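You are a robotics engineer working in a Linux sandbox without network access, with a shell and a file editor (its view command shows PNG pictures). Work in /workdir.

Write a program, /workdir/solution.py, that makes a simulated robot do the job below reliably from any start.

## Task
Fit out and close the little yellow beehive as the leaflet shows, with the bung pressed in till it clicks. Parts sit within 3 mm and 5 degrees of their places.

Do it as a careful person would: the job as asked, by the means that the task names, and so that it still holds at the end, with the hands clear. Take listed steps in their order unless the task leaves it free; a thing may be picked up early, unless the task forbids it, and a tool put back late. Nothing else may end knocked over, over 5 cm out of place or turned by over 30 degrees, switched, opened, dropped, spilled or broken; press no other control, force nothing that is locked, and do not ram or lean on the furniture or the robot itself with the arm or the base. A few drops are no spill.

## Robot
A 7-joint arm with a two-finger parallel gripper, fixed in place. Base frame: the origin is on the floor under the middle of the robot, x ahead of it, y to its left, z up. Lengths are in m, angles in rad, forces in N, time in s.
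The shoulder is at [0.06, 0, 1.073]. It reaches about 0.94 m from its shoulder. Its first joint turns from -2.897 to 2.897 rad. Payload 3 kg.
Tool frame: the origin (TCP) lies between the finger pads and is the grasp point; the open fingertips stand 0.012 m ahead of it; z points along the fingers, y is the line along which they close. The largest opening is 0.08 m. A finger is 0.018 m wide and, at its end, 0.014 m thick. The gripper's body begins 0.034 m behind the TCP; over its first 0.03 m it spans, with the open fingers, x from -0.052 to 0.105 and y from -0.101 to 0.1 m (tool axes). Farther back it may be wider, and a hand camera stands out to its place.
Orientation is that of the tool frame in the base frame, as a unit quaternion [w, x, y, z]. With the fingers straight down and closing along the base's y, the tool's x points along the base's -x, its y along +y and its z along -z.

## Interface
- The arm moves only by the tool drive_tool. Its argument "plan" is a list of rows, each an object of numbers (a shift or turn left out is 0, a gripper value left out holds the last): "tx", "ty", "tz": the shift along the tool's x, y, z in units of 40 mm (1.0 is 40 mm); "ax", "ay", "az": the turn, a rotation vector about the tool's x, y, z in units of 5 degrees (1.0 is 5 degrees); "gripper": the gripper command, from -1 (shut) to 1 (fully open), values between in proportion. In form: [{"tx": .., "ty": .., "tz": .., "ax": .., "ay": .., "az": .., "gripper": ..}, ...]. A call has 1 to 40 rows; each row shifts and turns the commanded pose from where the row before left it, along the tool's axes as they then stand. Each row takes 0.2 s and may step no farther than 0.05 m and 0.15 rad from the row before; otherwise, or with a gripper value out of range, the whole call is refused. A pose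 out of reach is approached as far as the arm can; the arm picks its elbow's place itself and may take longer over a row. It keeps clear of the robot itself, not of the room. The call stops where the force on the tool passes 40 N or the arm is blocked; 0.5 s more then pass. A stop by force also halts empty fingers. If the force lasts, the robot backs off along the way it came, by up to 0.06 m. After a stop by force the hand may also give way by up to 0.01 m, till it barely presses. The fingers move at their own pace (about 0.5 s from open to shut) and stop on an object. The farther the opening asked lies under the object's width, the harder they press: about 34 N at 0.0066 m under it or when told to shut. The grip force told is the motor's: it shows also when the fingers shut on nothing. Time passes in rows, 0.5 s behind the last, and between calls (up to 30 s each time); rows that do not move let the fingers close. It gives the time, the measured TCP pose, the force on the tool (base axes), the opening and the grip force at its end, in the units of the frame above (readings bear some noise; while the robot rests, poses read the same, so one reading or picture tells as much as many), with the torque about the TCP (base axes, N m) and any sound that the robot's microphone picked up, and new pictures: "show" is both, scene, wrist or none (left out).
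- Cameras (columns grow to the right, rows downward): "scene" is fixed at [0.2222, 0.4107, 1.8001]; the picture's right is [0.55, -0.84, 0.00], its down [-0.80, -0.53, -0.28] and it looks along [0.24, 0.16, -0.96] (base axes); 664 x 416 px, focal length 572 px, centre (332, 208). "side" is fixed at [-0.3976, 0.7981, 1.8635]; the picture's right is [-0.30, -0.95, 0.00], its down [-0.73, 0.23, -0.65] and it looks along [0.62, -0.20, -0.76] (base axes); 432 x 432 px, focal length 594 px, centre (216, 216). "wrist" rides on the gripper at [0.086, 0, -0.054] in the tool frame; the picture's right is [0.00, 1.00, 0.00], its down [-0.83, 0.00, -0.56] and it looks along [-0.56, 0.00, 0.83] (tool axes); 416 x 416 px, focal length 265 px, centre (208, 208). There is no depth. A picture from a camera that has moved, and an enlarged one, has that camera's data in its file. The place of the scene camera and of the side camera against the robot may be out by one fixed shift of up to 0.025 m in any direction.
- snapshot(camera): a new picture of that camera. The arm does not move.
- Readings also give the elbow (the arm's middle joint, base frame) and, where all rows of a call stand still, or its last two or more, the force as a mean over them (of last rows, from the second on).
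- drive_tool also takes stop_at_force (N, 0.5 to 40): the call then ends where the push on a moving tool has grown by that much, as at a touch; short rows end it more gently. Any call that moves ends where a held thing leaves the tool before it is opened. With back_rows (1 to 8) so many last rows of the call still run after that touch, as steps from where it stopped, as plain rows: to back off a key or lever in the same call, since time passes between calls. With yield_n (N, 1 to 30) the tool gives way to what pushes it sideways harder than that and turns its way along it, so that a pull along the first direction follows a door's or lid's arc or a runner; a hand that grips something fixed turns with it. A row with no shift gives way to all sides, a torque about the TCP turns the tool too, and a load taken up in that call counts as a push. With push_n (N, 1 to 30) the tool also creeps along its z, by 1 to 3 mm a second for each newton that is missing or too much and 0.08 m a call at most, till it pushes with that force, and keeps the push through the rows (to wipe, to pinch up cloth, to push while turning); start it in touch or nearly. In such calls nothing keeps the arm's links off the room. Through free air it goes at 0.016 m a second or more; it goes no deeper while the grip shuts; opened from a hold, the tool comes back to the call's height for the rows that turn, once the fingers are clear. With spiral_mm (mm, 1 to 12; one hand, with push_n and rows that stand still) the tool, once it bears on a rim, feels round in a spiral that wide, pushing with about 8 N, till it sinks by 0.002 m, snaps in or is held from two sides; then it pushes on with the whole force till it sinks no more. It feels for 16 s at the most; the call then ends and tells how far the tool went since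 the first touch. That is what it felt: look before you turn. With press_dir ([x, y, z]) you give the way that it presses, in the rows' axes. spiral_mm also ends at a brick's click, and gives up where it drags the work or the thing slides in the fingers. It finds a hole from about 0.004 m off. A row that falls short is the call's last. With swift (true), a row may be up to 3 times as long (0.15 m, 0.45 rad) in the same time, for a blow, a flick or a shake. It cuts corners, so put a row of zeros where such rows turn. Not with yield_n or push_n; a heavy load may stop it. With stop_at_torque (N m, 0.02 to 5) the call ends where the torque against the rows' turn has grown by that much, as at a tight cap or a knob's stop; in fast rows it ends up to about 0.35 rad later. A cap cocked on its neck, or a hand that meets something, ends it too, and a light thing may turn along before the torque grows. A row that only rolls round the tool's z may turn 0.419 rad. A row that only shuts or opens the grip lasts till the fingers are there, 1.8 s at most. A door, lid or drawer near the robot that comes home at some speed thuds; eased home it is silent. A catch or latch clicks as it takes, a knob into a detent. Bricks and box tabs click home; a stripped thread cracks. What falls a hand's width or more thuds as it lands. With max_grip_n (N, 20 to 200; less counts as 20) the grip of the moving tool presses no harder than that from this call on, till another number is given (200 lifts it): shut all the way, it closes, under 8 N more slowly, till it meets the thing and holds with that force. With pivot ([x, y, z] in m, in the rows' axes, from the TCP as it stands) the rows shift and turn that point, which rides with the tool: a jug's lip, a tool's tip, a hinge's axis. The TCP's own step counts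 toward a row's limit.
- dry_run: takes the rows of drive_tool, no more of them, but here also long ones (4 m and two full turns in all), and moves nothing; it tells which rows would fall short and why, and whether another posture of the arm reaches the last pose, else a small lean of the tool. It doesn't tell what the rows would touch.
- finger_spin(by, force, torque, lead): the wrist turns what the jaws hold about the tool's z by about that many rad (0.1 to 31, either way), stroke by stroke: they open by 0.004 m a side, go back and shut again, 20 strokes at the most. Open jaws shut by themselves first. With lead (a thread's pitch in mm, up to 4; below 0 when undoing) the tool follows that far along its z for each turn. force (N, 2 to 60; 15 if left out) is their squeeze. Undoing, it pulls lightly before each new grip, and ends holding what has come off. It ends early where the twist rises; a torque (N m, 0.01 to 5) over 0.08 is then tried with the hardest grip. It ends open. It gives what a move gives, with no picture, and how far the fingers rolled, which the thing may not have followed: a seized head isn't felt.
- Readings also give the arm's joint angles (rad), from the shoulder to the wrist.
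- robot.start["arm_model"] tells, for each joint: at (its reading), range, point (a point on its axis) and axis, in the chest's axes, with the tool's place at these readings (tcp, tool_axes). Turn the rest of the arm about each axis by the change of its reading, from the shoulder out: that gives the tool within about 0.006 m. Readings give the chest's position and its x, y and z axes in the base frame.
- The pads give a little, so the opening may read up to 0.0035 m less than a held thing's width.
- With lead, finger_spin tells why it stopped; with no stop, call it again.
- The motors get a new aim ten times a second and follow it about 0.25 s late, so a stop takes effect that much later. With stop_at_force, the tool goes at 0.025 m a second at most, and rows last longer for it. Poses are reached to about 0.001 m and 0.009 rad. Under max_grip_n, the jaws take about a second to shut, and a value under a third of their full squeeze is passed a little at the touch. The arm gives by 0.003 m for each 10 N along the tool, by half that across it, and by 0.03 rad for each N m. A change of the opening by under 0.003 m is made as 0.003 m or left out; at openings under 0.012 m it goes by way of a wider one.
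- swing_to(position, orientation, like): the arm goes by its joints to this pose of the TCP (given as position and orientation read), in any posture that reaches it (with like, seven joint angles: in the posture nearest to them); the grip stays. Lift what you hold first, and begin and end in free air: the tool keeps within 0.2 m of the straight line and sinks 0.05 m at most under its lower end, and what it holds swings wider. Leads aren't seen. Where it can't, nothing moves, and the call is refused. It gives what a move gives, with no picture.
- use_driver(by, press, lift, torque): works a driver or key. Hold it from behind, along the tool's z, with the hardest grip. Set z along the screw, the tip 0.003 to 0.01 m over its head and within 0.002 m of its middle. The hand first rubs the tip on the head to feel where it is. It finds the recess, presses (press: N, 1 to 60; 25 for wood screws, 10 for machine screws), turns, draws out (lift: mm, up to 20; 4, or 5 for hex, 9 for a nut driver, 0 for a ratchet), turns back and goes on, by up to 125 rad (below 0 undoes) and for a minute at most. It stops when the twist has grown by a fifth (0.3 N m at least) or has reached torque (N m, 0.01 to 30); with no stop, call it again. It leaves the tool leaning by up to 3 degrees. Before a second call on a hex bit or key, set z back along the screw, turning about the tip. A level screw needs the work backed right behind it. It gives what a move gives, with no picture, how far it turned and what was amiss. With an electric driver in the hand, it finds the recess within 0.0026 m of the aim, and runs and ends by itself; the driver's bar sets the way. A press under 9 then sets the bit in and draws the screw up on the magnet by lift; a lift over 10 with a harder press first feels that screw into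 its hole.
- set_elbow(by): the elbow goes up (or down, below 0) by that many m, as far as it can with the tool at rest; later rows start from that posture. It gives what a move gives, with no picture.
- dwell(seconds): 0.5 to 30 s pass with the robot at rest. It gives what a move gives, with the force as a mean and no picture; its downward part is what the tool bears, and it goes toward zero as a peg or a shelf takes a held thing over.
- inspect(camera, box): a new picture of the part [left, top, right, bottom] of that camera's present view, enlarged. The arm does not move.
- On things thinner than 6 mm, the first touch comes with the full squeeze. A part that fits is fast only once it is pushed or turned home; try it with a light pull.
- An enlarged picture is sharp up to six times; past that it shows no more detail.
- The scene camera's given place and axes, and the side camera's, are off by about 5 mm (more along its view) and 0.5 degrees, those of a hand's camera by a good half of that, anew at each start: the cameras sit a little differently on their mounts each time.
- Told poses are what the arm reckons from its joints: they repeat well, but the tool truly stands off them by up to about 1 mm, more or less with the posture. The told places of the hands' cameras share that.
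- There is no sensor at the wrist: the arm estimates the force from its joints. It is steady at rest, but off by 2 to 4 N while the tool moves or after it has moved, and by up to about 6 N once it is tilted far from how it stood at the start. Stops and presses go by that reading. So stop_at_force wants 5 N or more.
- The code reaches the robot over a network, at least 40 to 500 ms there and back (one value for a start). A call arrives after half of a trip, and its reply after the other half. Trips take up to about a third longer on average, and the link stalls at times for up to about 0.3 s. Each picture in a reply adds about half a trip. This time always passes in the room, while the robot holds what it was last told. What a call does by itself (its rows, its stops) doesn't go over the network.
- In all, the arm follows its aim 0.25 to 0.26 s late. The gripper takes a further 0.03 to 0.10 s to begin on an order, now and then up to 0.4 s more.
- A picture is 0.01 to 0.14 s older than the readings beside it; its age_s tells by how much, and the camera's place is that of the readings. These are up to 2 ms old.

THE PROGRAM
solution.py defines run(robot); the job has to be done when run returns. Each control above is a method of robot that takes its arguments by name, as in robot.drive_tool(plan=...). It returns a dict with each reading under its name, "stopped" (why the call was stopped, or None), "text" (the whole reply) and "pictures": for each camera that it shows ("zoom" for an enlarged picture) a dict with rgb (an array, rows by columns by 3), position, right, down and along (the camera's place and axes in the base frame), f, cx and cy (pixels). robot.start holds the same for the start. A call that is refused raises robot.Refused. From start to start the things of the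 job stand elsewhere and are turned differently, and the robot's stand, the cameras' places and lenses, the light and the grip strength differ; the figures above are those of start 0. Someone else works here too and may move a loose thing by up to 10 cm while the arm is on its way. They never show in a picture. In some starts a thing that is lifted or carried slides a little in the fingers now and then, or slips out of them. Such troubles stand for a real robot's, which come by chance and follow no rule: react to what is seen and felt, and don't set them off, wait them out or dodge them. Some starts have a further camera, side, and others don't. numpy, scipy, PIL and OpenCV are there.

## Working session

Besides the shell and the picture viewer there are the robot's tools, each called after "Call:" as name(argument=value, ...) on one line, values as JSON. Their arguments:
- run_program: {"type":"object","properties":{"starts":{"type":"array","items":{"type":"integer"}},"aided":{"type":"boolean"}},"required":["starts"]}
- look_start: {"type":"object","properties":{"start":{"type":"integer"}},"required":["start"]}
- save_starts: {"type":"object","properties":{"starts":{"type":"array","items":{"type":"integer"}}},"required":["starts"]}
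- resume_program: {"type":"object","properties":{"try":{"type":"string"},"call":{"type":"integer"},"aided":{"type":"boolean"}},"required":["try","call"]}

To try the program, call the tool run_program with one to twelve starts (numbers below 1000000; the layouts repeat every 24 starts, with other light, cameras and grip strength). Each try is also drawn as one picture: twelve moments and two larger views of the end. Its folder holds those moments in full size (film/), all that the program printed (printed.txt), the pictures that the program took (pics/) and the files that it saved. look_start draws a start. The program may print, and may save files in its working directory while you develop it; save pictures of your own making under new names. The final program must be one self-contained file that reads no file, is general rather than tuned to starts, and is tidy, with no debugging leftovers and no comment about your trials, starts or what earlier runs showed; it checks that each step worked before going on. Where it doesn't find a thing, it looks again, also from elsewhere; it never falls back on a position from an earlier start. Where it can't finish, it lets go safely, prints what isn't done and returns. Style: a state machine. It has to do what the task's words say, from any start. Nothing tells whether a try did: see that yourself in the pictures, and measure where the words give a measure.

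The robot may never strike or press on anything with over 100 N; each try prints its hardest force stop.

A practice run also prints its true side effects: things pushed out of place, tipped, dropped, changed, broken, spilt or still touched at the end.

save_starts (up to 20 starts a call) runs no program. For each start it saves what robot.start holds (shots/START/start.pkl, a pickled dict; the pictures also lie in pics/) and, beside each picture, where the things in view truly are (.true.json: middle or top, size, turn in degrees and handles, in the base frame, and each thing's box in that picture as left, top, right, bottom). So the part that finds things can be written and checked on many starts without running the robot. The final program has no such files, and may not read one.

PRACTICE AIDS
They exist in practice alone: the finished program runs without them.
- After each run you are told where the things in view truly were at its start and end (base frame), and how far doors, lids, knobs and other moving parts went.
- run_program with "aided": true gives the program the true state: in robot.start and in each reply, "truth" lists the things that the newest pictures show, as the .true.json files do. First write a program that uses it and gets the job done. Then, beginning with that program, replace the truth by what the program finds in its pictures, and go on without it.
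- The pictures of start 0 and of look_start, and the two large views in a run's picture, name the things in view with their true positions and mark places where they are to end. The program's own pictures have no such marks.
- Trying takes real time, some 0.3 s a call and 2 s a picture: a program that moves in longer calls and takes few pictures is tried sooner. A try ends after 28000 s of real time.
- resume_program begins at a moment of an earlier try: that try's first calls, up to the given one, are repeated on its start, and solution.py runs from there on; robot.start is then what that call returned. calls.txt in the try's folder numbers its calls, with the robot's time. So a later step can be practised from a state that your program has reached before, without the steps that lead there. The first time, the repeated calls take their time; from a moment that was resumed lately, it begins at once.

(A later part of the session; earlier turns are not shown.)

```bash
cd /workdir; cat src/35_lost.py src/40_arm.py | head -c 29500
```

```text
# ----------------------------------------------------------------------------
# A lost part: it lies where the pictures have changed, in any posture
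# ----------------------------------------------------------------------------

TUMBLED = MM_DEG * [10, 10, 10, 15, 15, 15]
ARM_PLAY = MM_DEG * [0.7, 0.7, 0.7, 0.1, 0.1, 0.1]     # by how much views from different sides may disagree
QUARTER_TURNS = Rotation.create_group("O").as_matrix()


class Backdrop:
    """How far away the known things are in each pixel of a view."""

    def __init__(self, view, solids):
        self.view = view
        pixels = np.indices(view.size[::-1])[::-1].transpose(1, 2, 0) + 0.5
        rays = np.dstack([(pixels - view.centre) / view.f, np.ones(pixels.shape[:2])]) @ view.camera[:3, :3].T
        self.rays = rays / np.linalg.norm(rays, axis=2, keepdims=True)
        self.depth = np.float32(np.minimum([cast(view.eye, row, [*solids, *view.cover]) for row in self.rays], 3))

    def locate(self, points):
        """The points' pixels, and whether they lie in the picture with nothing known before them."""
        pixels = self.view.project(points)
        inside = ((pixels > 2) & (pixels < self.view.size - 2)).all(-1)
        return pixels, inside & (sample(self.depth, pixels) > np.linalg.norm(points - self.view.eye, axis=-1) - 6 * MM)


class Traces(Backdrop):
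    """Two views from one place as evidence, pixel by pixel, for (up to 1) or against (below 0) the lost part."""

    def __init__(self, before, after, solids, former):
        super().__init__(after, solids)
        old, new = sample(before.image, before.project(after.eye + self.rays * self.depth[..., None])), after.image
        near = np.ones((3, 3), np.uint8)
        change = np.linalg.norm(new - np.clip(new, cv2.erode(old, near), cv2.dilate(old, near)), axis=2)
        changed = 1 - np.exp(-(change / (5 + 2 * np.percentile(change, 70))) ** 2)
        dimming = (new * old).sum(2) / ((old * old).sum(2) + 1)
        shadow = (dimming < 1) * np.exp(-(np.linalg.norm(new - dimming[..., None] * old, axis=2) / 9) ** 2)
        was_there = cast(after.eye, self.rays, [former]) < self.depth
        evidence = np.where(was_there, 0.25 * (1 - changed), changed * (1.4 - 0.9 * shadow) - 0.4)
        self.evidence = cv2.GaussianBlur(np.float32(evidence), (0, 0), 1.2)

    def at(self, points):
        pixels, seen = self.locate(points)
        return seen * sample(self.evidence, pixels)


class Marks(Backdrop):
    """The edges in a close view that no known thing accounts for, sorted by the way they run."""

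    WAYS, SHARPNESS = 12, (9.0, 6.0, 4.0, 2.5, 1.6)

    def __init__(self, view, bench):
        super().__init__(view, bench.solids(exact=True))
        known = np.zeros(view.size[::-1], np.uint8)
        for thing in bench.things:
            if thing.pose is not None and thing is not bench.leaflet:
                outline = Outline(thing.shape, thing.pose, view, bench.around(thing, exact=True))
                half = outline.tangents * outline.scale[:, None] * 2 * MM
                cv2.polylines(known, np.int32(np.stack([outline.pixels - half, outline.pixels + half], 1)), False, 1, 2)
        marked = (np.linalg.norm(view.edges, axis=2) > 0.35) & (known == 0)
        way = np.arctan2(view.edges[..., 1], view.edges[..., 0]) / 2 + np.pi / 2
        runs = np.dstack([np.cos(way), np.sin(way)]) @ view.camera[:3, :2].T
        self.marked, self.planes = marked, np.cross(self.rays, runs)
        gaps = [cv2.distanceTransform(np.uint8(~marked | (np.abs(wrap(way - k * np.pi / self.WAYS, np.pi)) > 13 * DEG)),
                                      cv2.DIST_L2, 3) for k in range(self.WAYS)]
        hits = [[np.exp(-(np.minimum(gap, 99) / width) ** 2) for gap in gaps] for width in self.SHARPNESS]
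        self.evidence = np.float16([[hit - cv2.blur(hit, (70, 70)) - 0.1 for hit in level] for level in hits])

    def at(self, points, directions, level):
        """How much better than by chance a mark runs in each direction at each point."""
        pixels, seen = self.locate(points)
        along = self.view.project(points + MM * directions) - pixels
        way = np.round(np.arctan2(along[..., 1], along[..., 0]) * self.WAYS / np.pi).astype(int) % self.WAYS
        return seen * self.evidence[(level, way, *self.cells(pixels))]

    def cells(self, pixels):
        return tuple(np.moveaxis(np.clip(pixels, 0, self.view.size - 1).astype(int), -1, 0)[::-1])

    def crossings(self, other, middle, radius):
        """Points and directions of the edges near `middle` that would explain a mark in this view and one in the other."""
        way = middle - self.view.eye
        near = np.argwhere(self.marked & (np.linalg.norm(np.cross(self.rays, way), axis=2) < radius))
        near = tuple(near[::len(near) // 1500 + 1].T)
        depths = np.linalg.norm(way) + np.arange(-radius, radius, MM)
        points = self.view.eye + self.rays[near][:, None] * depths[:, None]
        pixels, seen = other.locate(points)
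        directions = np.cross(self.planes[near][:, None], other.planes[other.cells(pixels)])
        length = np.linalg.norm(directions, axis=2)
        keep = seen & other.marked[other.cells(pixels)] & (length > 0.25)
        return np.c_[points[keep], directions[keep] / length[keep, None]]


class Hunt:
    """The search for the pose in which a shape covers the traces, rests on what is known and fits the marks.

    Poses are handled in batches: rotations, and the places of the shape's middle.
    """

    CELL, SPAN = 2 * MM, 0.6

    def __init__(self, shape, traces, bench, expected, seed=1):
        self.shape, self.traces, self.bench = shape, traces, bench
        self.random = np.random.default_rng(seed)
        points, areas = shape.skin()
        self.points = np.vstack([points, shape.hull.reshape(-1, 3)]) - shape.middle
        self.areas = np.vstack([areas, 0 * shape.hull.reshape(-1, 3)]) * 4 / np.linalg.norm(areas, axis=1).sum()
        self.some_edges = self.random.permutation(len(shape.points))[:130]
        self.corner = bench.table.pose[:2, 3] - self.SPAN
        line = np.arange(self.CELL / 2, 2 * self.SPAN, self.CELL)
        sky = np.dstack([*np.meshgrid(self.corner[0] + line, self.corner[1] + line), np.full((len(line),) * 2, 3.0)])
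        solids = [solid for solid in bench.solids(exact=True) if solid[1] is not LEAFLET.hull]
        ground = np.float32([3 - cast(row, np.array([0, 0, -1.0]), solids) for row in sky])
        self.low, self.high = (morph(ground, np.ones((3, 3))) for morph in (cv2.erode, cv2.dilate))
        spots = np.array([spot for spot in sky[::4, ::4].reshape(-1, 3) if bench.on_table(spot[None], -0.1)])
        self.places = np.array([spots * [1, 1, 0] + [0, 0, bench.floor + z] for z in np.arange(0.005, 0.16, 0.01)])
        self.expected = expected + [max((raised(T, -fall) for fall in np.arange(0, 0.2, 3 * MM)), key=self.rate)
                                    for T in expected]
        self.seats = expected

    def merit(self, rotations, middles):
        points = self.points @ rotations.transpose(0, 2, 1) + middles[:, None]
        areas = self.areas @ rotations.transpose(0, 2, 1)
        covered = 0
        for traces in self.traces:
            rays = traces.view.eye - points
            facing = np.maximum((areas * rays).sum(2), 0) / np.linalg.norm(rays, axis=2)
            covered = covered + (facing * traces.at(points)).sum(1) / len(self.traces)
        cells = (points[..., :2] - self.corner) / self.CELL
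        sunk = np.clip((sample(self.low, cells) - points[..., 2] - 2 * MM) / (8 * MM), 0, 1).mean(1)
        afloat = np.maximum((points[..., 2] - sample(self.high, cells)).min(1) - 5 * MM, 0)
        buried = np.maximum(self.bench.floor - 3 * MM - points[..., 2].min(1), 0)
        return covered - 2 * sunk - afloat / 0.05 - buried / 0.02

    def likeness(self, rotations, middles, marks, level):
        """How well the edges that face each view lie on its marks."""
        shape, turned = self.shape, rotations.transpose(0, 2, 1)
        points = (shape.points[self.some_edges] - shape.middle) @ turned + middles[:, None]
        directions, total = shape.tangents[self.some_edges] @ turned, 0
        for mark in marks:
            rays = (mark.view.eye - points) @ rotations
            facing = (rays[:, :, None] * shape.faces[self.some_edges]).sum(3).max(2) > 0
            total = total + (facing * mark.at(points, directions, level)).mean(1) / len(marks)
        return total

    def batch(self, poses):
        return np.array(poses)[:, :3, :3], np.array([apply(T, self.shape.middle) for T in poses])

    def rate(self, T):
        return self.merit(*self.batch([T]))[0]

    def evolve(self, rotations, middles, reach, marks=(), trust=1.0):
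        """The best pose and its score after some rounds of keeping the best ones and shaking them less and less.

        `trust` says how much the traces count beside the marks.
        """
        for count in range(10):
            scores = self.merit(rotations, middles)
            if marks:
                scores = 0.3 * np.minimum(scores, trust * scores) + 2 * self.likeness(rotations, middles, marks, count // 2)
            best = np.repeat(np.argsort(-scores)[:len(middles) // 12], 12)
            shakes = self.random.normal(size=(len(best), 6)) * reach * 0.75 ** count
            shakes[::12] = 0
            middles = middles[best] + shakes[:, :3] * (0.1 * self.shape.radius + 2 * MM)
            rotations = Rotation.from_rotvec(shakes[:, 3:] * 15 * DEG).as_matrix() @ rotations[best]
        return pose(rotations[0], middles[0]) @ shift(*-self.shape.middle), scores.max()

    def round_about(self, T, reach, count, marks=()):
        """The same, starting from poses scattered round T."""
        shakes = self.random.normal(size=(count, 6)) * reach * self.random.random((count, 1))
        return self.evolve(Rotation.from_rotvec(shakes[:, 3:] * 20 * DEG).as_matrix() @ T[:3, :3],
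                           apply(T, self.shape.middle) + shakes[:, :3] * (0.2 * self.shape.radius + 4 * MM), reach / 2, marks)

    def along_marks(self, middle, marks, count=4800):
        """The same, several times over, starting from poses with an edge of the shape on one that the views agree on."""
        shape, pairs = self.shape, itertools.permutations(marks, 2)
        edges = np.vstack([np.zeros((0, 6))] + [a.crossings(b, middle, 1.5 * shape.radius) for a, b in pairs])
        stretches = edges[:, None, :3] + edges[:, None, 3:] * np.linspace(-0.15, 0.15, 5)[:, None] * shape.radius
        agreed = sum(np.sqrt(np.maximum(mark.at(stretches, edges[:, None, 3:], -2).mean(1), 0)) for mark in marks)
        edges = edges[np.argsort(-agreed)[:6000]]
        room = np.min([distance(edges[:, :3], *solid) for solid in self.bench.solids(exact=True)], axis=0)
        edges = edges[room > 3.5 * MM][:300]
        for _ in range(8 if len(edges) else 0):
            found, own = self.random.choice(edges, count), self.random.integers(len(shape.points), size=count)
            found[:, 3:] *= self.random.choice([-1, 1], (count, 1))
            rotations = self.rolled(found[:, 3:]) @ self.rolled(shape.tangents[own]).transpose(0, 2, 1)
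            middles = found[:, :3] - np.einsum("nij,nj->ni", rotations, shape.points[own] - shape.middle)
            best = np.argsort(-self.likeness(rotations, middles, marks, 1))[:count // 6]
            yield self.evolve(rotations[best], middles[best], 0.6, marks, 0.3)

    def rolled(self, directions):
        """Rotations that take x to these directions, each with a roll of its own."""
        sides = np.cross(directions, self.random.normal(size=directions.shape))
        sides /= np.linalg.norm(sides, axis=1, keepdims=True)
        return np.dstack([directions, sides, np.cross(directions, sides)])

    def turned(self, T):
        """The shape in all its quarter turns about its middle at T."""
        return self.distinct([T @ pose(R, self.shape.middle - R @ self.shape.middle) for R in QUARTER_TURNS])

    def distinct(self, poses):
        kept = []
        for T in poses:
            if all(strayed(self.shape, nearest_turn(self.shape.alike(T), P), P) > 0.2 * self.shape.radius for P in kept):
                kept.append(T)
        return kept

    def rule_out(self, point):
        self.expected = [T for T in self.expected if np.linalg.norm(apply(T, self.shape.middle) - point) > self.shape.radius]
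        for traces in self.traces:
            radius = self.shape.radius * traces.view.f / np.linalg.norm(point - traces.view.eye)
            cv2.circle(traces.evidence, traces.view.project(point).astype(int).tolist(), int(radius), -0.4, -1)

    def guesses(self, hints, count=3600):
        """Likely poses at the hinted place or else the likeliest one, the best first."""
        chance = np.prod([np.maximum(traces.at(self.places), -0.01) + 0.011 for traces in self.traces], axis=0).ravel()
        found = [self.round_about(T, 1, 240) for T in self.expected]
        for level in (False, True):
            rotations = Rotation.from_quat(self.random.normal(size=(count, 4)) * ([0, 0, 1, 1] if level else 1)).as_matrix()
            found.append(self.evolve(rotations @ QUARTER_TURNS[self.random.integers(24, size=count)],
                                     self.random.choice(self.places.reshape(-1, 3), count, p=chance / chance.sum()), 1.3))
        found += [self.round_about(T, 1, 120) for T in self.turned(max(found, key=second)[0])]
        poses = hints + self.distinct([T for T, _ in sorted(found, key=second, reverse=True)])[:8] + self.expected
        middles = self.batch(poses)[1]
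        return [T for T, middle in zip(poses, middles) if np.linalg.norm(middle - middles[0]) < self.shape.radius + 0.02]

    def squared(self, T):
        """The pose turned about the shape's middle till a side of it is level."""
        up = T[2, :3] * (np.abs(T[2, :3]) == np.abs(T[2, :3]).max())
        return nudged(T, shift(*apply(T, self.shape.middle)), [0, 0, 0, *np.cross(T[:3, :3] @ unit(up), (0, 0, 1))])

    def doubt(self, T):
        """What speaks against a pose whatever the pictures show."""
        if any(strayed(self.shape, nearest_turn(self.shape.alike(T), P), P) < 6 * MM for P in self.seats):
            return -0.15
        overlap = -Obstacles(self.bench.solids(exact=True)).clearance(T, self.shape.hull)
        return np.clip(overlap / (10 * MM) - 0.15, 0, 0.4) + 0.1 * (lean_of(T) > 110 * DEG)

    def settle(self, guesses, views):
        """The pose near the guesses that close views bear out best, with its support."""
        shape, others = self.shape, self.bench.around(exact=True)
        marks = [Marks(view, self.bench) for view in views]
        found = [self.round_about(T, 1, 360, marks) for T in guesses + self.turned(guesses[0])]
        found += self.along_marks(apply(guesses[0], shape.middle), marks)
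        found += [self.round_about(T, 0.7, 240, marks) for T in self.turned(max(found, key=second)[0])]
        poses = self.distinct([T for T, _ in sorted(found, key=second, reverse=True)])[:6]
        results = []
        for T, spread in [(T, TUMBLED) for T in poses] + [(self.squared(T), ANYWHERE) for T in poses + guesses]:
            T = fit(shape, fit(shape, T, views, spread, 3 * MM, others=others), views, spread, 1.5 * MM, others=others)
            backing = support_aloft(shape, T, views, others, 0.7 * MM, 0.08 * len(shape.points) * len(views))
            likeness = self.likeness(*self.batch([T]), marks, -1)[0]
            results.append((backing + likeness + 0.3 * self.rate(T) - self.doubt(T), T, backing))
            dbg('   cand', results[-1][0], backing, likeness, self.rate(T), self.doubt(T), np.round(apply(T, shape.middle), 3), round(lean_of(T) / DEG))
        _, T, backing = max(results, key=first)
        singly = [support_aloft(shape, fit(shape, T, [view], ARM_PLAY, 1.5 * MM, others=others), [view], others, 0.7 * MM,
                                0.08 * len(shape.points)) for view in views]
        dbg('   singly', backing, singly)
        return T, max(backing, np.mean(singly) - 0.05)
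# ----------------------------------------------------------------------------
# The arm: what it can reach, how it moves and how it takes pictures
# ----------------------------------------------------------------------------

HAND = boxes_mm((-30, 30, -102, 102, -130, -34), (-52, -30, -21, 21, -85, -40), (30, 80, -7, 7, -112, -66),
                (75, 112, -14, 14, -85, -45), (-60, 60, -60, 60, -290, -130))
FINGER_TIP, FINGER_HALF_WIDTH, WIDE_OPEN = 12 * MM, 9 * MM, 80 * MM
ROW_KEYS = ("tx", "ty", "tz", "ax", "ay", "az")
ROW_UNITS = np.array([40 * MM] * 3 + [5 * DEG] * 3)
TOUCH = 6.5     # N: a push that counts as contact


@lru_cache
def fingers(opening):
    half = opening / 2 / MM
    return boxes_mm(*[span for s in (-1, 1) for span in ((-9, 9, s * half, s * (half + 14), -10, 12),
                                                         (-11, 11, s * half, s * (half + 27), -34, -10))])


def hand_pose(position, heading, tilt):
    """Fingers down, the camera on the side `heading`, the fingertips swung that way by `tilt`."""
    return upright(position, heading) @ turn(x=np.pi) @ turn(y=tilt)


def backed(tool, by):
    """The tool's pose drawn upward between the planes of its finger pads."""
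    return shift(*-by * plumb(tool)[:3, 2]) @ tool


def divided(A, B, length, angle):
    """Even steps from A to B, of at most that length and angle."""
    way = offset(B, A)
    count = int(max(np.linalg.norm(way[:3]) / length, np.linalg.norm(way[3:]) / angle)) + 1
    return [between(A, B, k / count) for k in range(1, count + 1)]


def eased(count):
    """Shares of a way for so many rows, slow at both ends."""
    return 0.5 - 0.5 * np.cos(np.pi * np.arange(1, count + 1) / count)


class Reach:
    """The arm's geometry with the elbow held high."""

    def __init__(self, start):
        model = start["arm_model"]
        points = np.array(model["point"])
        self.shoulder = start["chest position"] + points[1] @ start["chest axes"]
        self.upper_arm, self.forearm = (np.linalg.norm(points[a] - points[b]) for a, b in ((3, 1), (4, 3)))
        self.wrist_back = (model["tcp"] - points[5]) @ model["axis"][6]
        self.wrist_side = np.linalg.norm(np.cross(model["tcp"] - points[5], model["axis"][6]))
        self.ranges = np.array(model["range"])
        self.links = list(zip(points, np.array(model["axis"]), model["at"]))
        self.chest = pose(np.transpose(start["chest axes"]), start["chest position"])
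        self.flange = pose(np.transpose(model["tool_axes"]), model["tcp"])

    def tool_at(self, joints):
        T = self.chest
        for (point, axis, zero), angle in zip(self.links, joints):
            T = T @ shift(*point) @ turn(*axis * (angle - zero)) @ shift(*-point)
        return T @ self.flange

    def posture(self, T):
        """Wrist, elbow and the last joint's angle for a pose of the tool."""
        flange, elbow = apply(T, (0, 0, -self.wrist_back)), self.shoulder
        usual = unit(np.cross(np.cross((0, 0, 1), flange - elbow), T[:3, 2]) @ T[:3, :2])
        for _ in range(3):
            inward = (elbow - flange) @ T[:3, :2]
            inward = unit(inward * np.sign(inward @ usual) + 0.04 * usual)
            wrist = flange + self.wrist_side * T[:3, :2] @ inward
            span = np.linalg.norm(wrist - self.shoulder)
            along = (wrist - self.shoulder) / span
            out = (span ** 2 + self.upper_arm ** 2 - self.forearm ** 2) / (2 * span)
            up = np.sqrt(max(self.upper_arm ** 2 - out ** 2, 0)) * unit([0, 0, 1] - along[2] * along)
            elbow = self.shoulder + out * along + up
        middle = self.ranges[6].mean()
        return wrist, elbow, middle + wrap(-np.arctan2(inward[1], inward[0]) - middle)

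    def core(self, T):
        """Points inside the wrist and the forearm, which are about 0.05 m thicker than these."""
        wrist, elbow, _ = self.posture(T)
        bulge = 0.085 * unit(np.cross(T[:3, 2], elbow - wrist))
        line = np.linspace(wrist, elbow, 13)
        return np.vstack([line, line[:5] + bulge])

    def spare(self, T):
        """How much farther the arm could stretch and fold (m), its last joint turn and its wrist straighten (rad)."""
        wrist, elbow, spin = self.posture(T)
        out = unit((T[:3, 3] - self.shoulder) * [1, 1, 0])
        stretch = self.upper_arm + self.forearm - 6 * MM - np.linalg.norm(wrist - self.shoulder)
        bend = np.arctan2((wrist - elbow) @ out, (elbow - wrist)[2]) - np.arctan2(T[:3, 2] @ out, -T[2, 2])
        turn_left = min(spin - self.ranges[6, 0], self.ranges[6, 1] - spin)
        return stretch, (wrist - self.shoulder) @ out - 0.21, turn_left, bend

    def bearing(self, point):
        return np.arctan2(*(point - self.shoulder)[1::-1])

    def drawn_in(self, T, margin=5 * MM):
        """The pose, shifted level toward the robot, or away from it, as far as the arm needs to get there."""
        inward = unit((self.shoulder - T[:3, 3]) * [1, 1, 0])
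        for _ in range(3):
            stretch, fold = self.spare(T)[:2]
            T = shift(*inward * (max(margin - stretch, 0) - max(margin - fold, 0))) @ T
        return T

    def crossing(self, A, B, step=0.025):
        """Poses from A to B, turning the way round that the last joint allows."""
        normal = np.cross(A[:3, 2], B[:3, 2])
        swing = normal * np.arctan2(np.linalg.norm(normal), A[:3, 2] @ B[:3, 2]) / max(np.linalg.norm(normal), 1e-9)
        untwisted = pose(turn(*swing)[:3, :3] @ A[:3, :3], B[:3, 3])
        short, ways = yaw_of(inverse(untwisted) @ B), []
        for twist in (short, short - 2 * np.pi * np.sign(short)):
            count = np.linalg.norm((B - A)[:3, 3]) / step + (abs(twist) + np.linalg.norm(swing)) / 0.09
            ways.append([self.drawn_in(between(A, untwisted, share) @ turn(z=share * twist), 0)
                         for share in eased(int(count) + 2)])
        return max(ways, key=lambda way: min(0.02, *(self.spare(T)[2] for T in way)))


class Slipped(Exception):
    """The held part has left the fingers."""


class Blocked(Exception):
    """A move through what should be free air has met something."""


class Arm:
    """The robot with its last readings. `aim` is the commanded pose, `tool` the measured one."""

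    def __init__(self, robot):
        self.robot = robot
        self.reach = Reach(robot.start)
        self.load = None        # the width of what the fingers hold
        self.heard = ""
        self.note(robot.start)
        self.aim = self.tool
        self.lens = View(robot.start["pictures"]["wrist"])
        self.lens_place = inverse(self.tool) @ self.lens.told
        self.mount = np.eye(4)  # how the hand camera truly sits against its told place

    def note(self, reply):
        w, x, y, z = reply["orientation"]
        self.tool = pose(Rotation.from_quat([x, y, z, w]).as_matrix(), reply["position"])
        self.width, self.elbow = reply["width"], np.array(reply["elbow"])
        self.force, self.joints = np.array(reply["force"]), np.array(reply["joint angles"])
        self.heard += str(reply.get("heard", ""))
        if self.load and (self.width < 0.5 * self.load or "left the tool" in str(reply.get("stopped"))):
            self.load = None
            self.aim = self.tool
            raise Slipped

    def drive(self, poses, **options):
        """Run through the poses, one row each; False if the move was cut short."""
        poses = [T for A, B in zip([self.aim] + poses, poses) for T in divided(A, B, 0.048, 0.145)]
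        for begin in range(0, len(poses), 40):
            chunk = poses[begin:begin + 40]
            rows = [dict(zip(ROW_KEYS, map(float, offset(B, A) / ROW_UNITS)))
                    for A, B in zip([self.aim] + chunk, chunk)]
            reply = self.robot.drive_tool(plan=rows, **options)
            self.note(reply)
            if "out of reach" in reply["text"] and np.abs(offset(chunk[-1], self.tool) / MM_DEG).max() > 3:
                self.aim = self.tool
                return False
            if reply["stopped"]:
                nearest = min(chunk, key=lambda T: np.linalg.norm(offset(T, self.tool) / ROW_UNITS))
                self.aim = pose(nearest[:3, :3], self.tool[:3, 3])
                return False
            self.aim = chunk[-1]
        return True

    def fly(self, poses):
        if not self.drive(poses):
            raise Blocked

    def move(self, target, step=0.02):
        way = offset(target, self.aim)
        count = int(np.linalg.norm(way[:3]) / step + np.linalg.norm(way[3:]) / 0.08) + 1
        if np.abs(way).max() > 1e-4:
            self.fly([between(self.aim, target, share) for share in eased(count)])

    def rise(self, by, step=0.02):
        if by > 0:
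            self.move(self.reach.drawn_in(raised(self.aim, by), 0), step)

    def cross(self, target):
        self.unwind()
        self.fly(self.reach.crossing(self.aim, target))
        self.lift_elbow()

    def lift_elbow(self):
        if self.elbow[2] < self.reach.posture(self.tool)[1][2] - 0.025:
            self.note(self.robot.set_elbow(by=0.3))

    def unwind(self):
        """If the wrist has turned over, or a joint stands at its end, go up and bring it back joint by joint."""
        reach = self.reach
        if abs(self.joints[4]) < 100 * DEG and np.abs(self.joints[:, None] - reach.ranges).min() > 0.04:
            return
        above = raised(self.aim, max(reach.shoulder[2] - self.aim[2, 3], 0))
        self.drive([reach.drawn_in(T) for T in divided(self.aim, above, 0.012, 1)])
        shoulder = self.joints[1] - 2.5 * max(reach.shoulder[2] - self.aim[2, 3], 0)
        for goal in ({1: shoulder}, {5: 0.6}, {4: 0, 5: 0.8, 6: reach.ranges[6].mean()}):
            joints = np.array([goal.get(k, angle) for k, angle in enumerate(self.joints)])
            way = [reach.tool_at(self.joints + share * (joints - self.joints)) for share in eased(36)]
            self.drive([raised(T, max(way[0][2, 3] - T[2, 3], 0)) for T in way])
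        dbg('UNWOUND!', self.joints, self.tool[:3, 3], self.tool[:3, 2])
        self.lift_elbow()

    def feel(self, target, step=2 * MM, force=TOUCH):
        """Go in short rows until something is touched; False if something was."""
        return self.drive(divided(self.aim, target, step, 0.03), stop_at_force=force)

    def settle(self, target):
        """Come down onto the target in small steps, each taking out half of the arm's lag; False at a touch."""
        heights = np.array([6, 4.5, 3, 1.5, 0, 0, 0, 0, 0]) * MM
        if not self.feel(backed(target, heights[0]), 3 * MM):
            return False
        for height, lower in zip(heights, heights[1:]):
            miss = (backed(target, height) - self.tool)[:3, 3]
            if height == 0 and np.linalg.norm(miss * [1, 1, 0.5]) < 0.35 * MM:
                break
            if not self.feel(backed(shift(*0.5 * miss) @ self.aim, lower - height), 4 * MM):
                return False
        return True

    def open(self, opening):
        self.load = None
        self.note(self.robot.drive_tool(plan=[{"gripper": float(2 * opening / WIDE_OPEN - 1)}]))

    def shut(self):
        self.note(self.robot.drive_tool(plan=[{"gripper": -1.0}, {}]))

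    def scene(self):
        return View(self.robot.snapshot(camera="scene")["pictures"]["scene"])

    def camera_at(self, tool):
        return tool @ self.lens_place @ self.mount

    def look(self, points=None):
        """A view through the hand camera, enlarged to these points if any are given."""
        cover = [(self.tool, fingers(self.width + 2 * MM) + [[-1.5 * MM], [1.5 * MM]] * np.array([1, 0, 1]))]
        if points is not None:
            self.lens.camera = self.camera_at(self.tool)
            pixels = np.clip(self.lens.project(points), 0, self.lens.size)
            side = np.clip(np.ptp(pixels, axis=0).max(), self.lens.size[0] / 5, self.lens.size[0])
            corner = np.clip((pixels.min(0) + pixels.max(0) - side) / 2, 0, self.lens.size - side)
            if side < 0.95 * self.lens.size[0]:
                reply = self.robot.inspect(camera="wrist", box=[float(v) for v in (*corner, *corner + side)])
                return View(reply["pictures"]["zoom"], self.mount, cover)
        return View(self.robot.snapshot(camera="wrist")["pictures"]["wrist"], self.mount, cover)

    def view_pose(self, point, heading, tilt, distance):
        """The tool's pose that has the point at this distance, in the picture's middle above the fingers."""
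        T = hand_pose((0, 0, 0), heading, tilt)
        ahead = apply(self.camera_at(T), distance * unit(np.array([0, -0.2, 1])))
        return self.reach.drawn_in(shift(*point - ahead) @ T)
```

```bash
cd /workdir; cat src/35_lost.py src/40_arm.py | tail -c +29400; cat src/50_bench.py
```

```text
# ----------------------------------------------------------------------------
# The bench: where the things are, and which poses of the arm keep clear of them
# ----------------------------------------------------------------------------

HEADROOM = 0.15     # the empty fingers travel at least this high over the table
LIFT = 0.11         # the hand has to be able to rise this far from where it takes or leaves a part


@dataclass(eq=False)
class Thing:
    name: str
    shape: Shape
    holder: "Thing" = None      # what it stands on or hangs in
    place: np.ndarray = None    # its pose there; None if that isn't known, or if the hand has it

    @property
    def pose(self):
        ground = self.holder.pose if self.holder else np.eye(4)
        return None if ground is None or self.place is None else ground @ self.place

    @pose.setter
    def pose(self, T):
        self.place = inverse(self.holder.pose) @ T if self.holder else T

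    @property
    def root(self):
        """The thing on the table that carries it, or itself."""
        return self.holder.root if self.holder and self.holder.holder else self


class Bench:
    def __init__(self, arm):
        self.arm = arm
        self.table = table = Thing("table", TABLE)  # its origin is where the hive first stood
        self.extent = None                          # the outline of the table's part that the kit took up
        self.hive = Thing("hive body", HIVE, table)
        self.leaflet = Thing("leaflet", LEAFLET, table)
        self.rack = Thing("frame holder", rack_shape(RACK_X), table)
        self.stand = Thing("excluder holder", FULL_STAND, table)
        self.excluder = Thing("queen excluder", EXCLUDER, self.stand, shift(z=5 * MM))
        self.frames = [Thing(f"comb frame {k}", FRAME, self.rack, shift(x * MM, 0, 15 * MM))
                       for k, x in enumerate(RACK_X, 1)]
        self.feeder = Thing("feeder", FEEDER, table)
        self.block = Thing("entrance block", BLOCK, table)
        self.board = Thing("crown board", BOARD, table)
        self.bung = Thing("bung", BUNG, table)
        self.roof = Thing("roof", ROOF, table)
        self.holders = [self.rack, self.stand]
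        self.loose = [self.rack, self.roof, self.board, self.stand, self.feeder, self.block, self.bung]
        self.things = [self.hive, self.leaflet, self.excluder, *self.frames, *self.loose]

    @property
    def floor(self):
        return self.table.pose[2, 3]

    def around(self, thing=None, exact=False, apart=False):
        """(pose, boxes) of all other known things; with `apart`, of none that the thing carries."""
        apart = apart or thing in self.holders      # these holders' shapes have what they hold
        notched = [self.hive] + [self.rack] * (thing is None) if exact else []
        return [(other.pose, other.shape.boxes if other in notched else other.shape.hull)
                for other in self.things
                if other.pose is not None and other is not thing and not (apart and other.root is thing)]

    def topmost(self, thing):
        """What tells best, seen from above, where this thing is."""
        return next((cover for cover in (self.board, self.rack) if cover.holder is thing), thing)

    def lodge(self, part, holder, place):
        """Note that a part has come to rest somewhere or, with no place, has left."""
        part.holder, part.place = holder, place
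        self.rack.shape = rack_shape([x for frame, x in zip(self.frames, RACK_X) if frame.holder is self.rack])
        self.stand.shape = FULL_STAND if self.excluder.holder is self.stand else EMPTY_STAND

    def note_extent(self):
        corners = np.vstack([thing.shape.corners(thing.place) for thing in [self.hive, *self.loose]
                             if thing.place is not None])
        self.extent = ConvexHull(corners[:, :2]).equations

    def on_table(self, points, margin):
        """Whether all the points lie this far within the outline in which the table is known to be."""
        return (apply(inverse(self.table.pose), points)[:, :2] @ self.extent[:, :2].T + self.extent[:, 2]).max() < -margin

    # Finding

    def find(self, thing, views, middle, radius, hidden_by=()):
        """Look for an upright thing within `radius` of `middle`; what it rests on is taken to have moved with it.

        A thing seen for the first time has its x pointing away from the hive, which puts the nearest frame first.
        """
        shape, was, root = thing.shape, thing.pose, thing.root
        others = [*self.around(root, apart=True), *hidden_by]
        spans = spans_for(shape, (18, 18, 0, 0, 0, 45) if shape is FEEDER else (10, 10, 0, 0, 0, 10))
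        best, best_pose = (0.35 if shape is FEEDER else 0.56), None
        for view in views:
            for guess, score in spot(shape, view, self.floor if root is thing else was[2, 3], middle, radius, others, 3):
                if score > best:
                    outward = turn(z=np.arctan2(*(guess - self.table.pose)[1::-1, 3]))
                    guess = nearest_turn([guess, guess @ turn(z=np.pi)], outward if was is None else was)
                    T, backing = track(shape, guess, [view], spans, others=others)
                    if score * backing > best and Obstacles(others).clearance(T, shape.hull) > -6 * MM:
                        best, best_pose = score * backing, T
        dbg('find', thing.name, best_pose is not None, best)
        if best_pose is not None:
            root.pose = best_pose if was is None else nearest_turn(shape.alike(best_pose), was) @ inverse(was) @ root.pose
        return best_pose is not None

    def follow(self, thing, view, ranges=(10, 10, 0, 0, 0, 5), spread=ON_TABLE, axes=None, hidden_by=(), step=2 * MM):
        """Measure a thing's pose near where it was last seen; False if it isn't there.

        What it rests on is taken to have moved with it, unless that is one of the holders.
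        """
        shape, others = thing.shape, [*self.around(thing, exact=True), *hidden_by]
        T, backing = track(shape, thing.pose, [view], spans_for(shape, ranges, step), spread, axes, others)
        if strayed(shape, T, thing.pose) > 3 * MM:      # a far pose has to fit clearly better
            stayed = fit(shape, thing.pose, [view], spread, 1.5 * MM, axes, others)
            dbg('far', thing.name, backing, np.round(offset(T, thing.pose) / MM_DEG, 1), support(shape, stayed, [view], others))
            if support(shape, stayed, [view], others) > backing - 0.1:
                T, backing = stayed, support(shape, stayed, [view], others)
        dbg('follow', thing.name, backing, np.round(offset(T, thing.pose) / MM_DEG, 1), 'seen', Outline(thing.shape, T, view, others).share_seen)
        if backing > 0.55:
            moved = thing if thing.holder in self.holders else thing.root
            moved.pose = T @ inverse(thing.pose) @ moved.pose
        return backing > 0.55

    def adjust(self, thing, view, hidden_by):
        """Better the pose of a thing whose top is covered, by whatever edges of it the view shows; True if it does."""
        others = [*self.around(thing, exact=True), *hidden_by]
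        T = fit(thing.shape, thing.pose, [view], BENEATH, 4 * MM, others=others)
        backing = support_aloft(thing.shape, T, [view], others, 0.6 * MM, 45)
        dbg('adjust', thing.name, backing, np.round(offset(T, thing.pose) / MM_DEG, 1))
        if backing > 0.7:
            thing.root.pose = T @ inverse(thing.pose) @ thing.root.pose
        return backing > 0.7

    def review(self, view, point):
        """Note any of the things round a point that the view shows in another place; True if there is one."""
        moved = False
        for root in [self.hive, *self.loose]:
            thing = self.topmost(root)
            was = thing.pose
            if was is None or root.holder is not self.table or lean_of(was) > 5 * DEG:
                continue
            if np.linalg.norm((was[:3, 3] - point)[:2]) < 0.3:
                others = self.around(root, apart=True)
                T = fit(thing.shape, was, [view], ON_TABLE, 4 * MM, others=others)
                if support(thing.shape, T, [view], others) < 0.45 and self.find(thing, [view], was[:3, 3], 0.13):
                    moved |= strayed(thing.shape, was, thing.pose) > 5 * MM
                    dbg('REVIEW', thing.name, strayed(thing.shape, was, thing.pose))
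        return moved

    # Keeping clear

    def solids(self, thing=None, exact=False):
        return self.around(thing, exact) + [(self.table.pose, TABLE.hull)]

    def obstacles(self, thing=None):
        return Obstacles(self.solids(thing))

    def strain(self, tool, opening, obstacles, lift=0.0):
        """What speaks against a pose of the hand: 0 if nothing does, infinite if it can't be taken."""
        def costs():
            yield shortfall(-tool[2, 2], -0.1, 0.65)
            yield shortfall(obstacles.clearance(tool, HAND), 1.5 * MM, 12 * MM)
            yield shortfall(obstacles.clearance(tool, fingers(opening)), 0.2 * MM, 3 * MM)
            stretch, fold, spin, bend = np.min([self.arm.reach.spare(raised(tool, z)) for z in {0, lift}], axis=0)
            yield shortfall(stretch, 0, 0.035) + shortfall(fold, 0, 0.07)
            yield shortfall(spin, 0.1, 0.5) + 2 * shortfall(bend, -0.32, 0.25)
            yield shortfall(obstacles.distance(self.arm.reach.core(tool)), 0.055, 0.11)

        total = 0.0
        for cost in costs():
            total += cost
            if np.isinf(total):
                break
        return total

    def travel(self, *stops, load=None):
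        """Go up, across by way of the stops and down to the last of them.

        `load` is (pose in the tool's frame, boxes) of a held part, which goes slowly and no higher than it has to
        in order to clear everything even if it slides down in the fingers.
        """
        arm, obstacles = self.arm, self.obstacles()
        arm.unwind()
        bodies = [(np.eye(4), np.vstack([HAND, fingers(arm.width)]), 0)] + ([(*load, 9 * MM)] if load else [])
        margin, step = (12 * MM, 9 * MM) if load else (20 * MM, 25 * MM)
        level = min(arm.aim[2, 3], stops[-1][2, 3]) if load else self.floor + HEADROOM + FINGER_TIP
        way = [raised(arm.aim, level - arm.aim[2, 3])]
        for stop in stops:
            way += arm.reach.crossing(way[-1], raised(stop, level - stop[2, 3]), step)

        def least_rise(tool):
            for rise in np.arange(0, 0.3, 6 * MM):
                there = arm.reach.drawn_in(raised(tool, rise), 0)
                if (all(obstacles.clearance(raised(there @ T, -sag), boxes) > margin for T, boxes, sag in bodies)
                        and obstacles.distance(arm.reach.core(there)) > 0.07):
                    return rise
            return rise

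        rises = ndimage.maximum_filter1d([least_rise(tool) for tool in way], 3)
        rises[[0, -1]] = np.maximum(rises[[0, -1]], [arm.aim[2, 3] - level, stops[-1][2, 3] - level])
        rises = np.minimum(np.maximum.accumulate(rises), np.maximum.accumulate(rises[::-1])[::-1])
        rows = np.arange(len(way))
        rises = (rises - step * np.abs(rows[:, None] - rows)).max(1)
        way = [arm.reach.drawn_in(raised(tool, rise), 0) for tool, rise in zip(way, rises)]
        dbg('travel', len(way), np.round((level + rises[[0, len(way) // 2, -1]] - self.floor) / MM))
        arm.move(way[0], step)
        arm.fly(way[1:])
        arm.lift_elbow()
        arm.move(stops[-1], step)

    def viewpoints(self, shape, T, others, far):
        """Poses of the tool from which a shape at T is seen well, the best first and each from another side."""
        arm, obstacles, options = self.arm, self.obstacles(), []
        for swing in np.arange(-180, 180, 30) * DEG:
            poses = []
            for tilt in np.array([-10, 5, 20]) * DEG:
                tool = arm.view_pose(apply(T, shape.middle), yaw_of(arm.aim) + swing, tilt, far)
                tool = arm.reach.drawn_in(raised(tool, max(self.floor + HEADROOM + 0.02 - tool[2, 3], 0)))
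                arm.lens.camera = arm.camera_at(tool)
                outline = Outline(shape, T, arm.lens, [*others, (tool, fingers(WIDE_OPEN))])
                spin = abs(arm.reach.posture(tool)[2] - arm.reach.posture(arm.aim)[2])
                poses.append((0.1 * (spin + self.strain(tool, WIDE_OPEN, obstacles))
                              - outline.share_seen - 2 * outline.telling(), tool))
            options.append(min(poses, key=lambda option: option[0]))
        chosen = []
        for cost, tool in sorted(options, key=lambda option: option[0]):
            if np.isfinite(cost) and all(abs(wrap(yaw_of(tool) - yaw_of(other))) > 80 * DEG for other in chosen):
                chosen.append(tool)
        return chosen


def shortfall(value, least, ample):
    """A cost that grows from 0 at an ample value to 3 at the least one, and is infinite below that."""
    return 3 * max((ample - value) / (ample - least), 0) ** 2 if value >= least else np.inf
```

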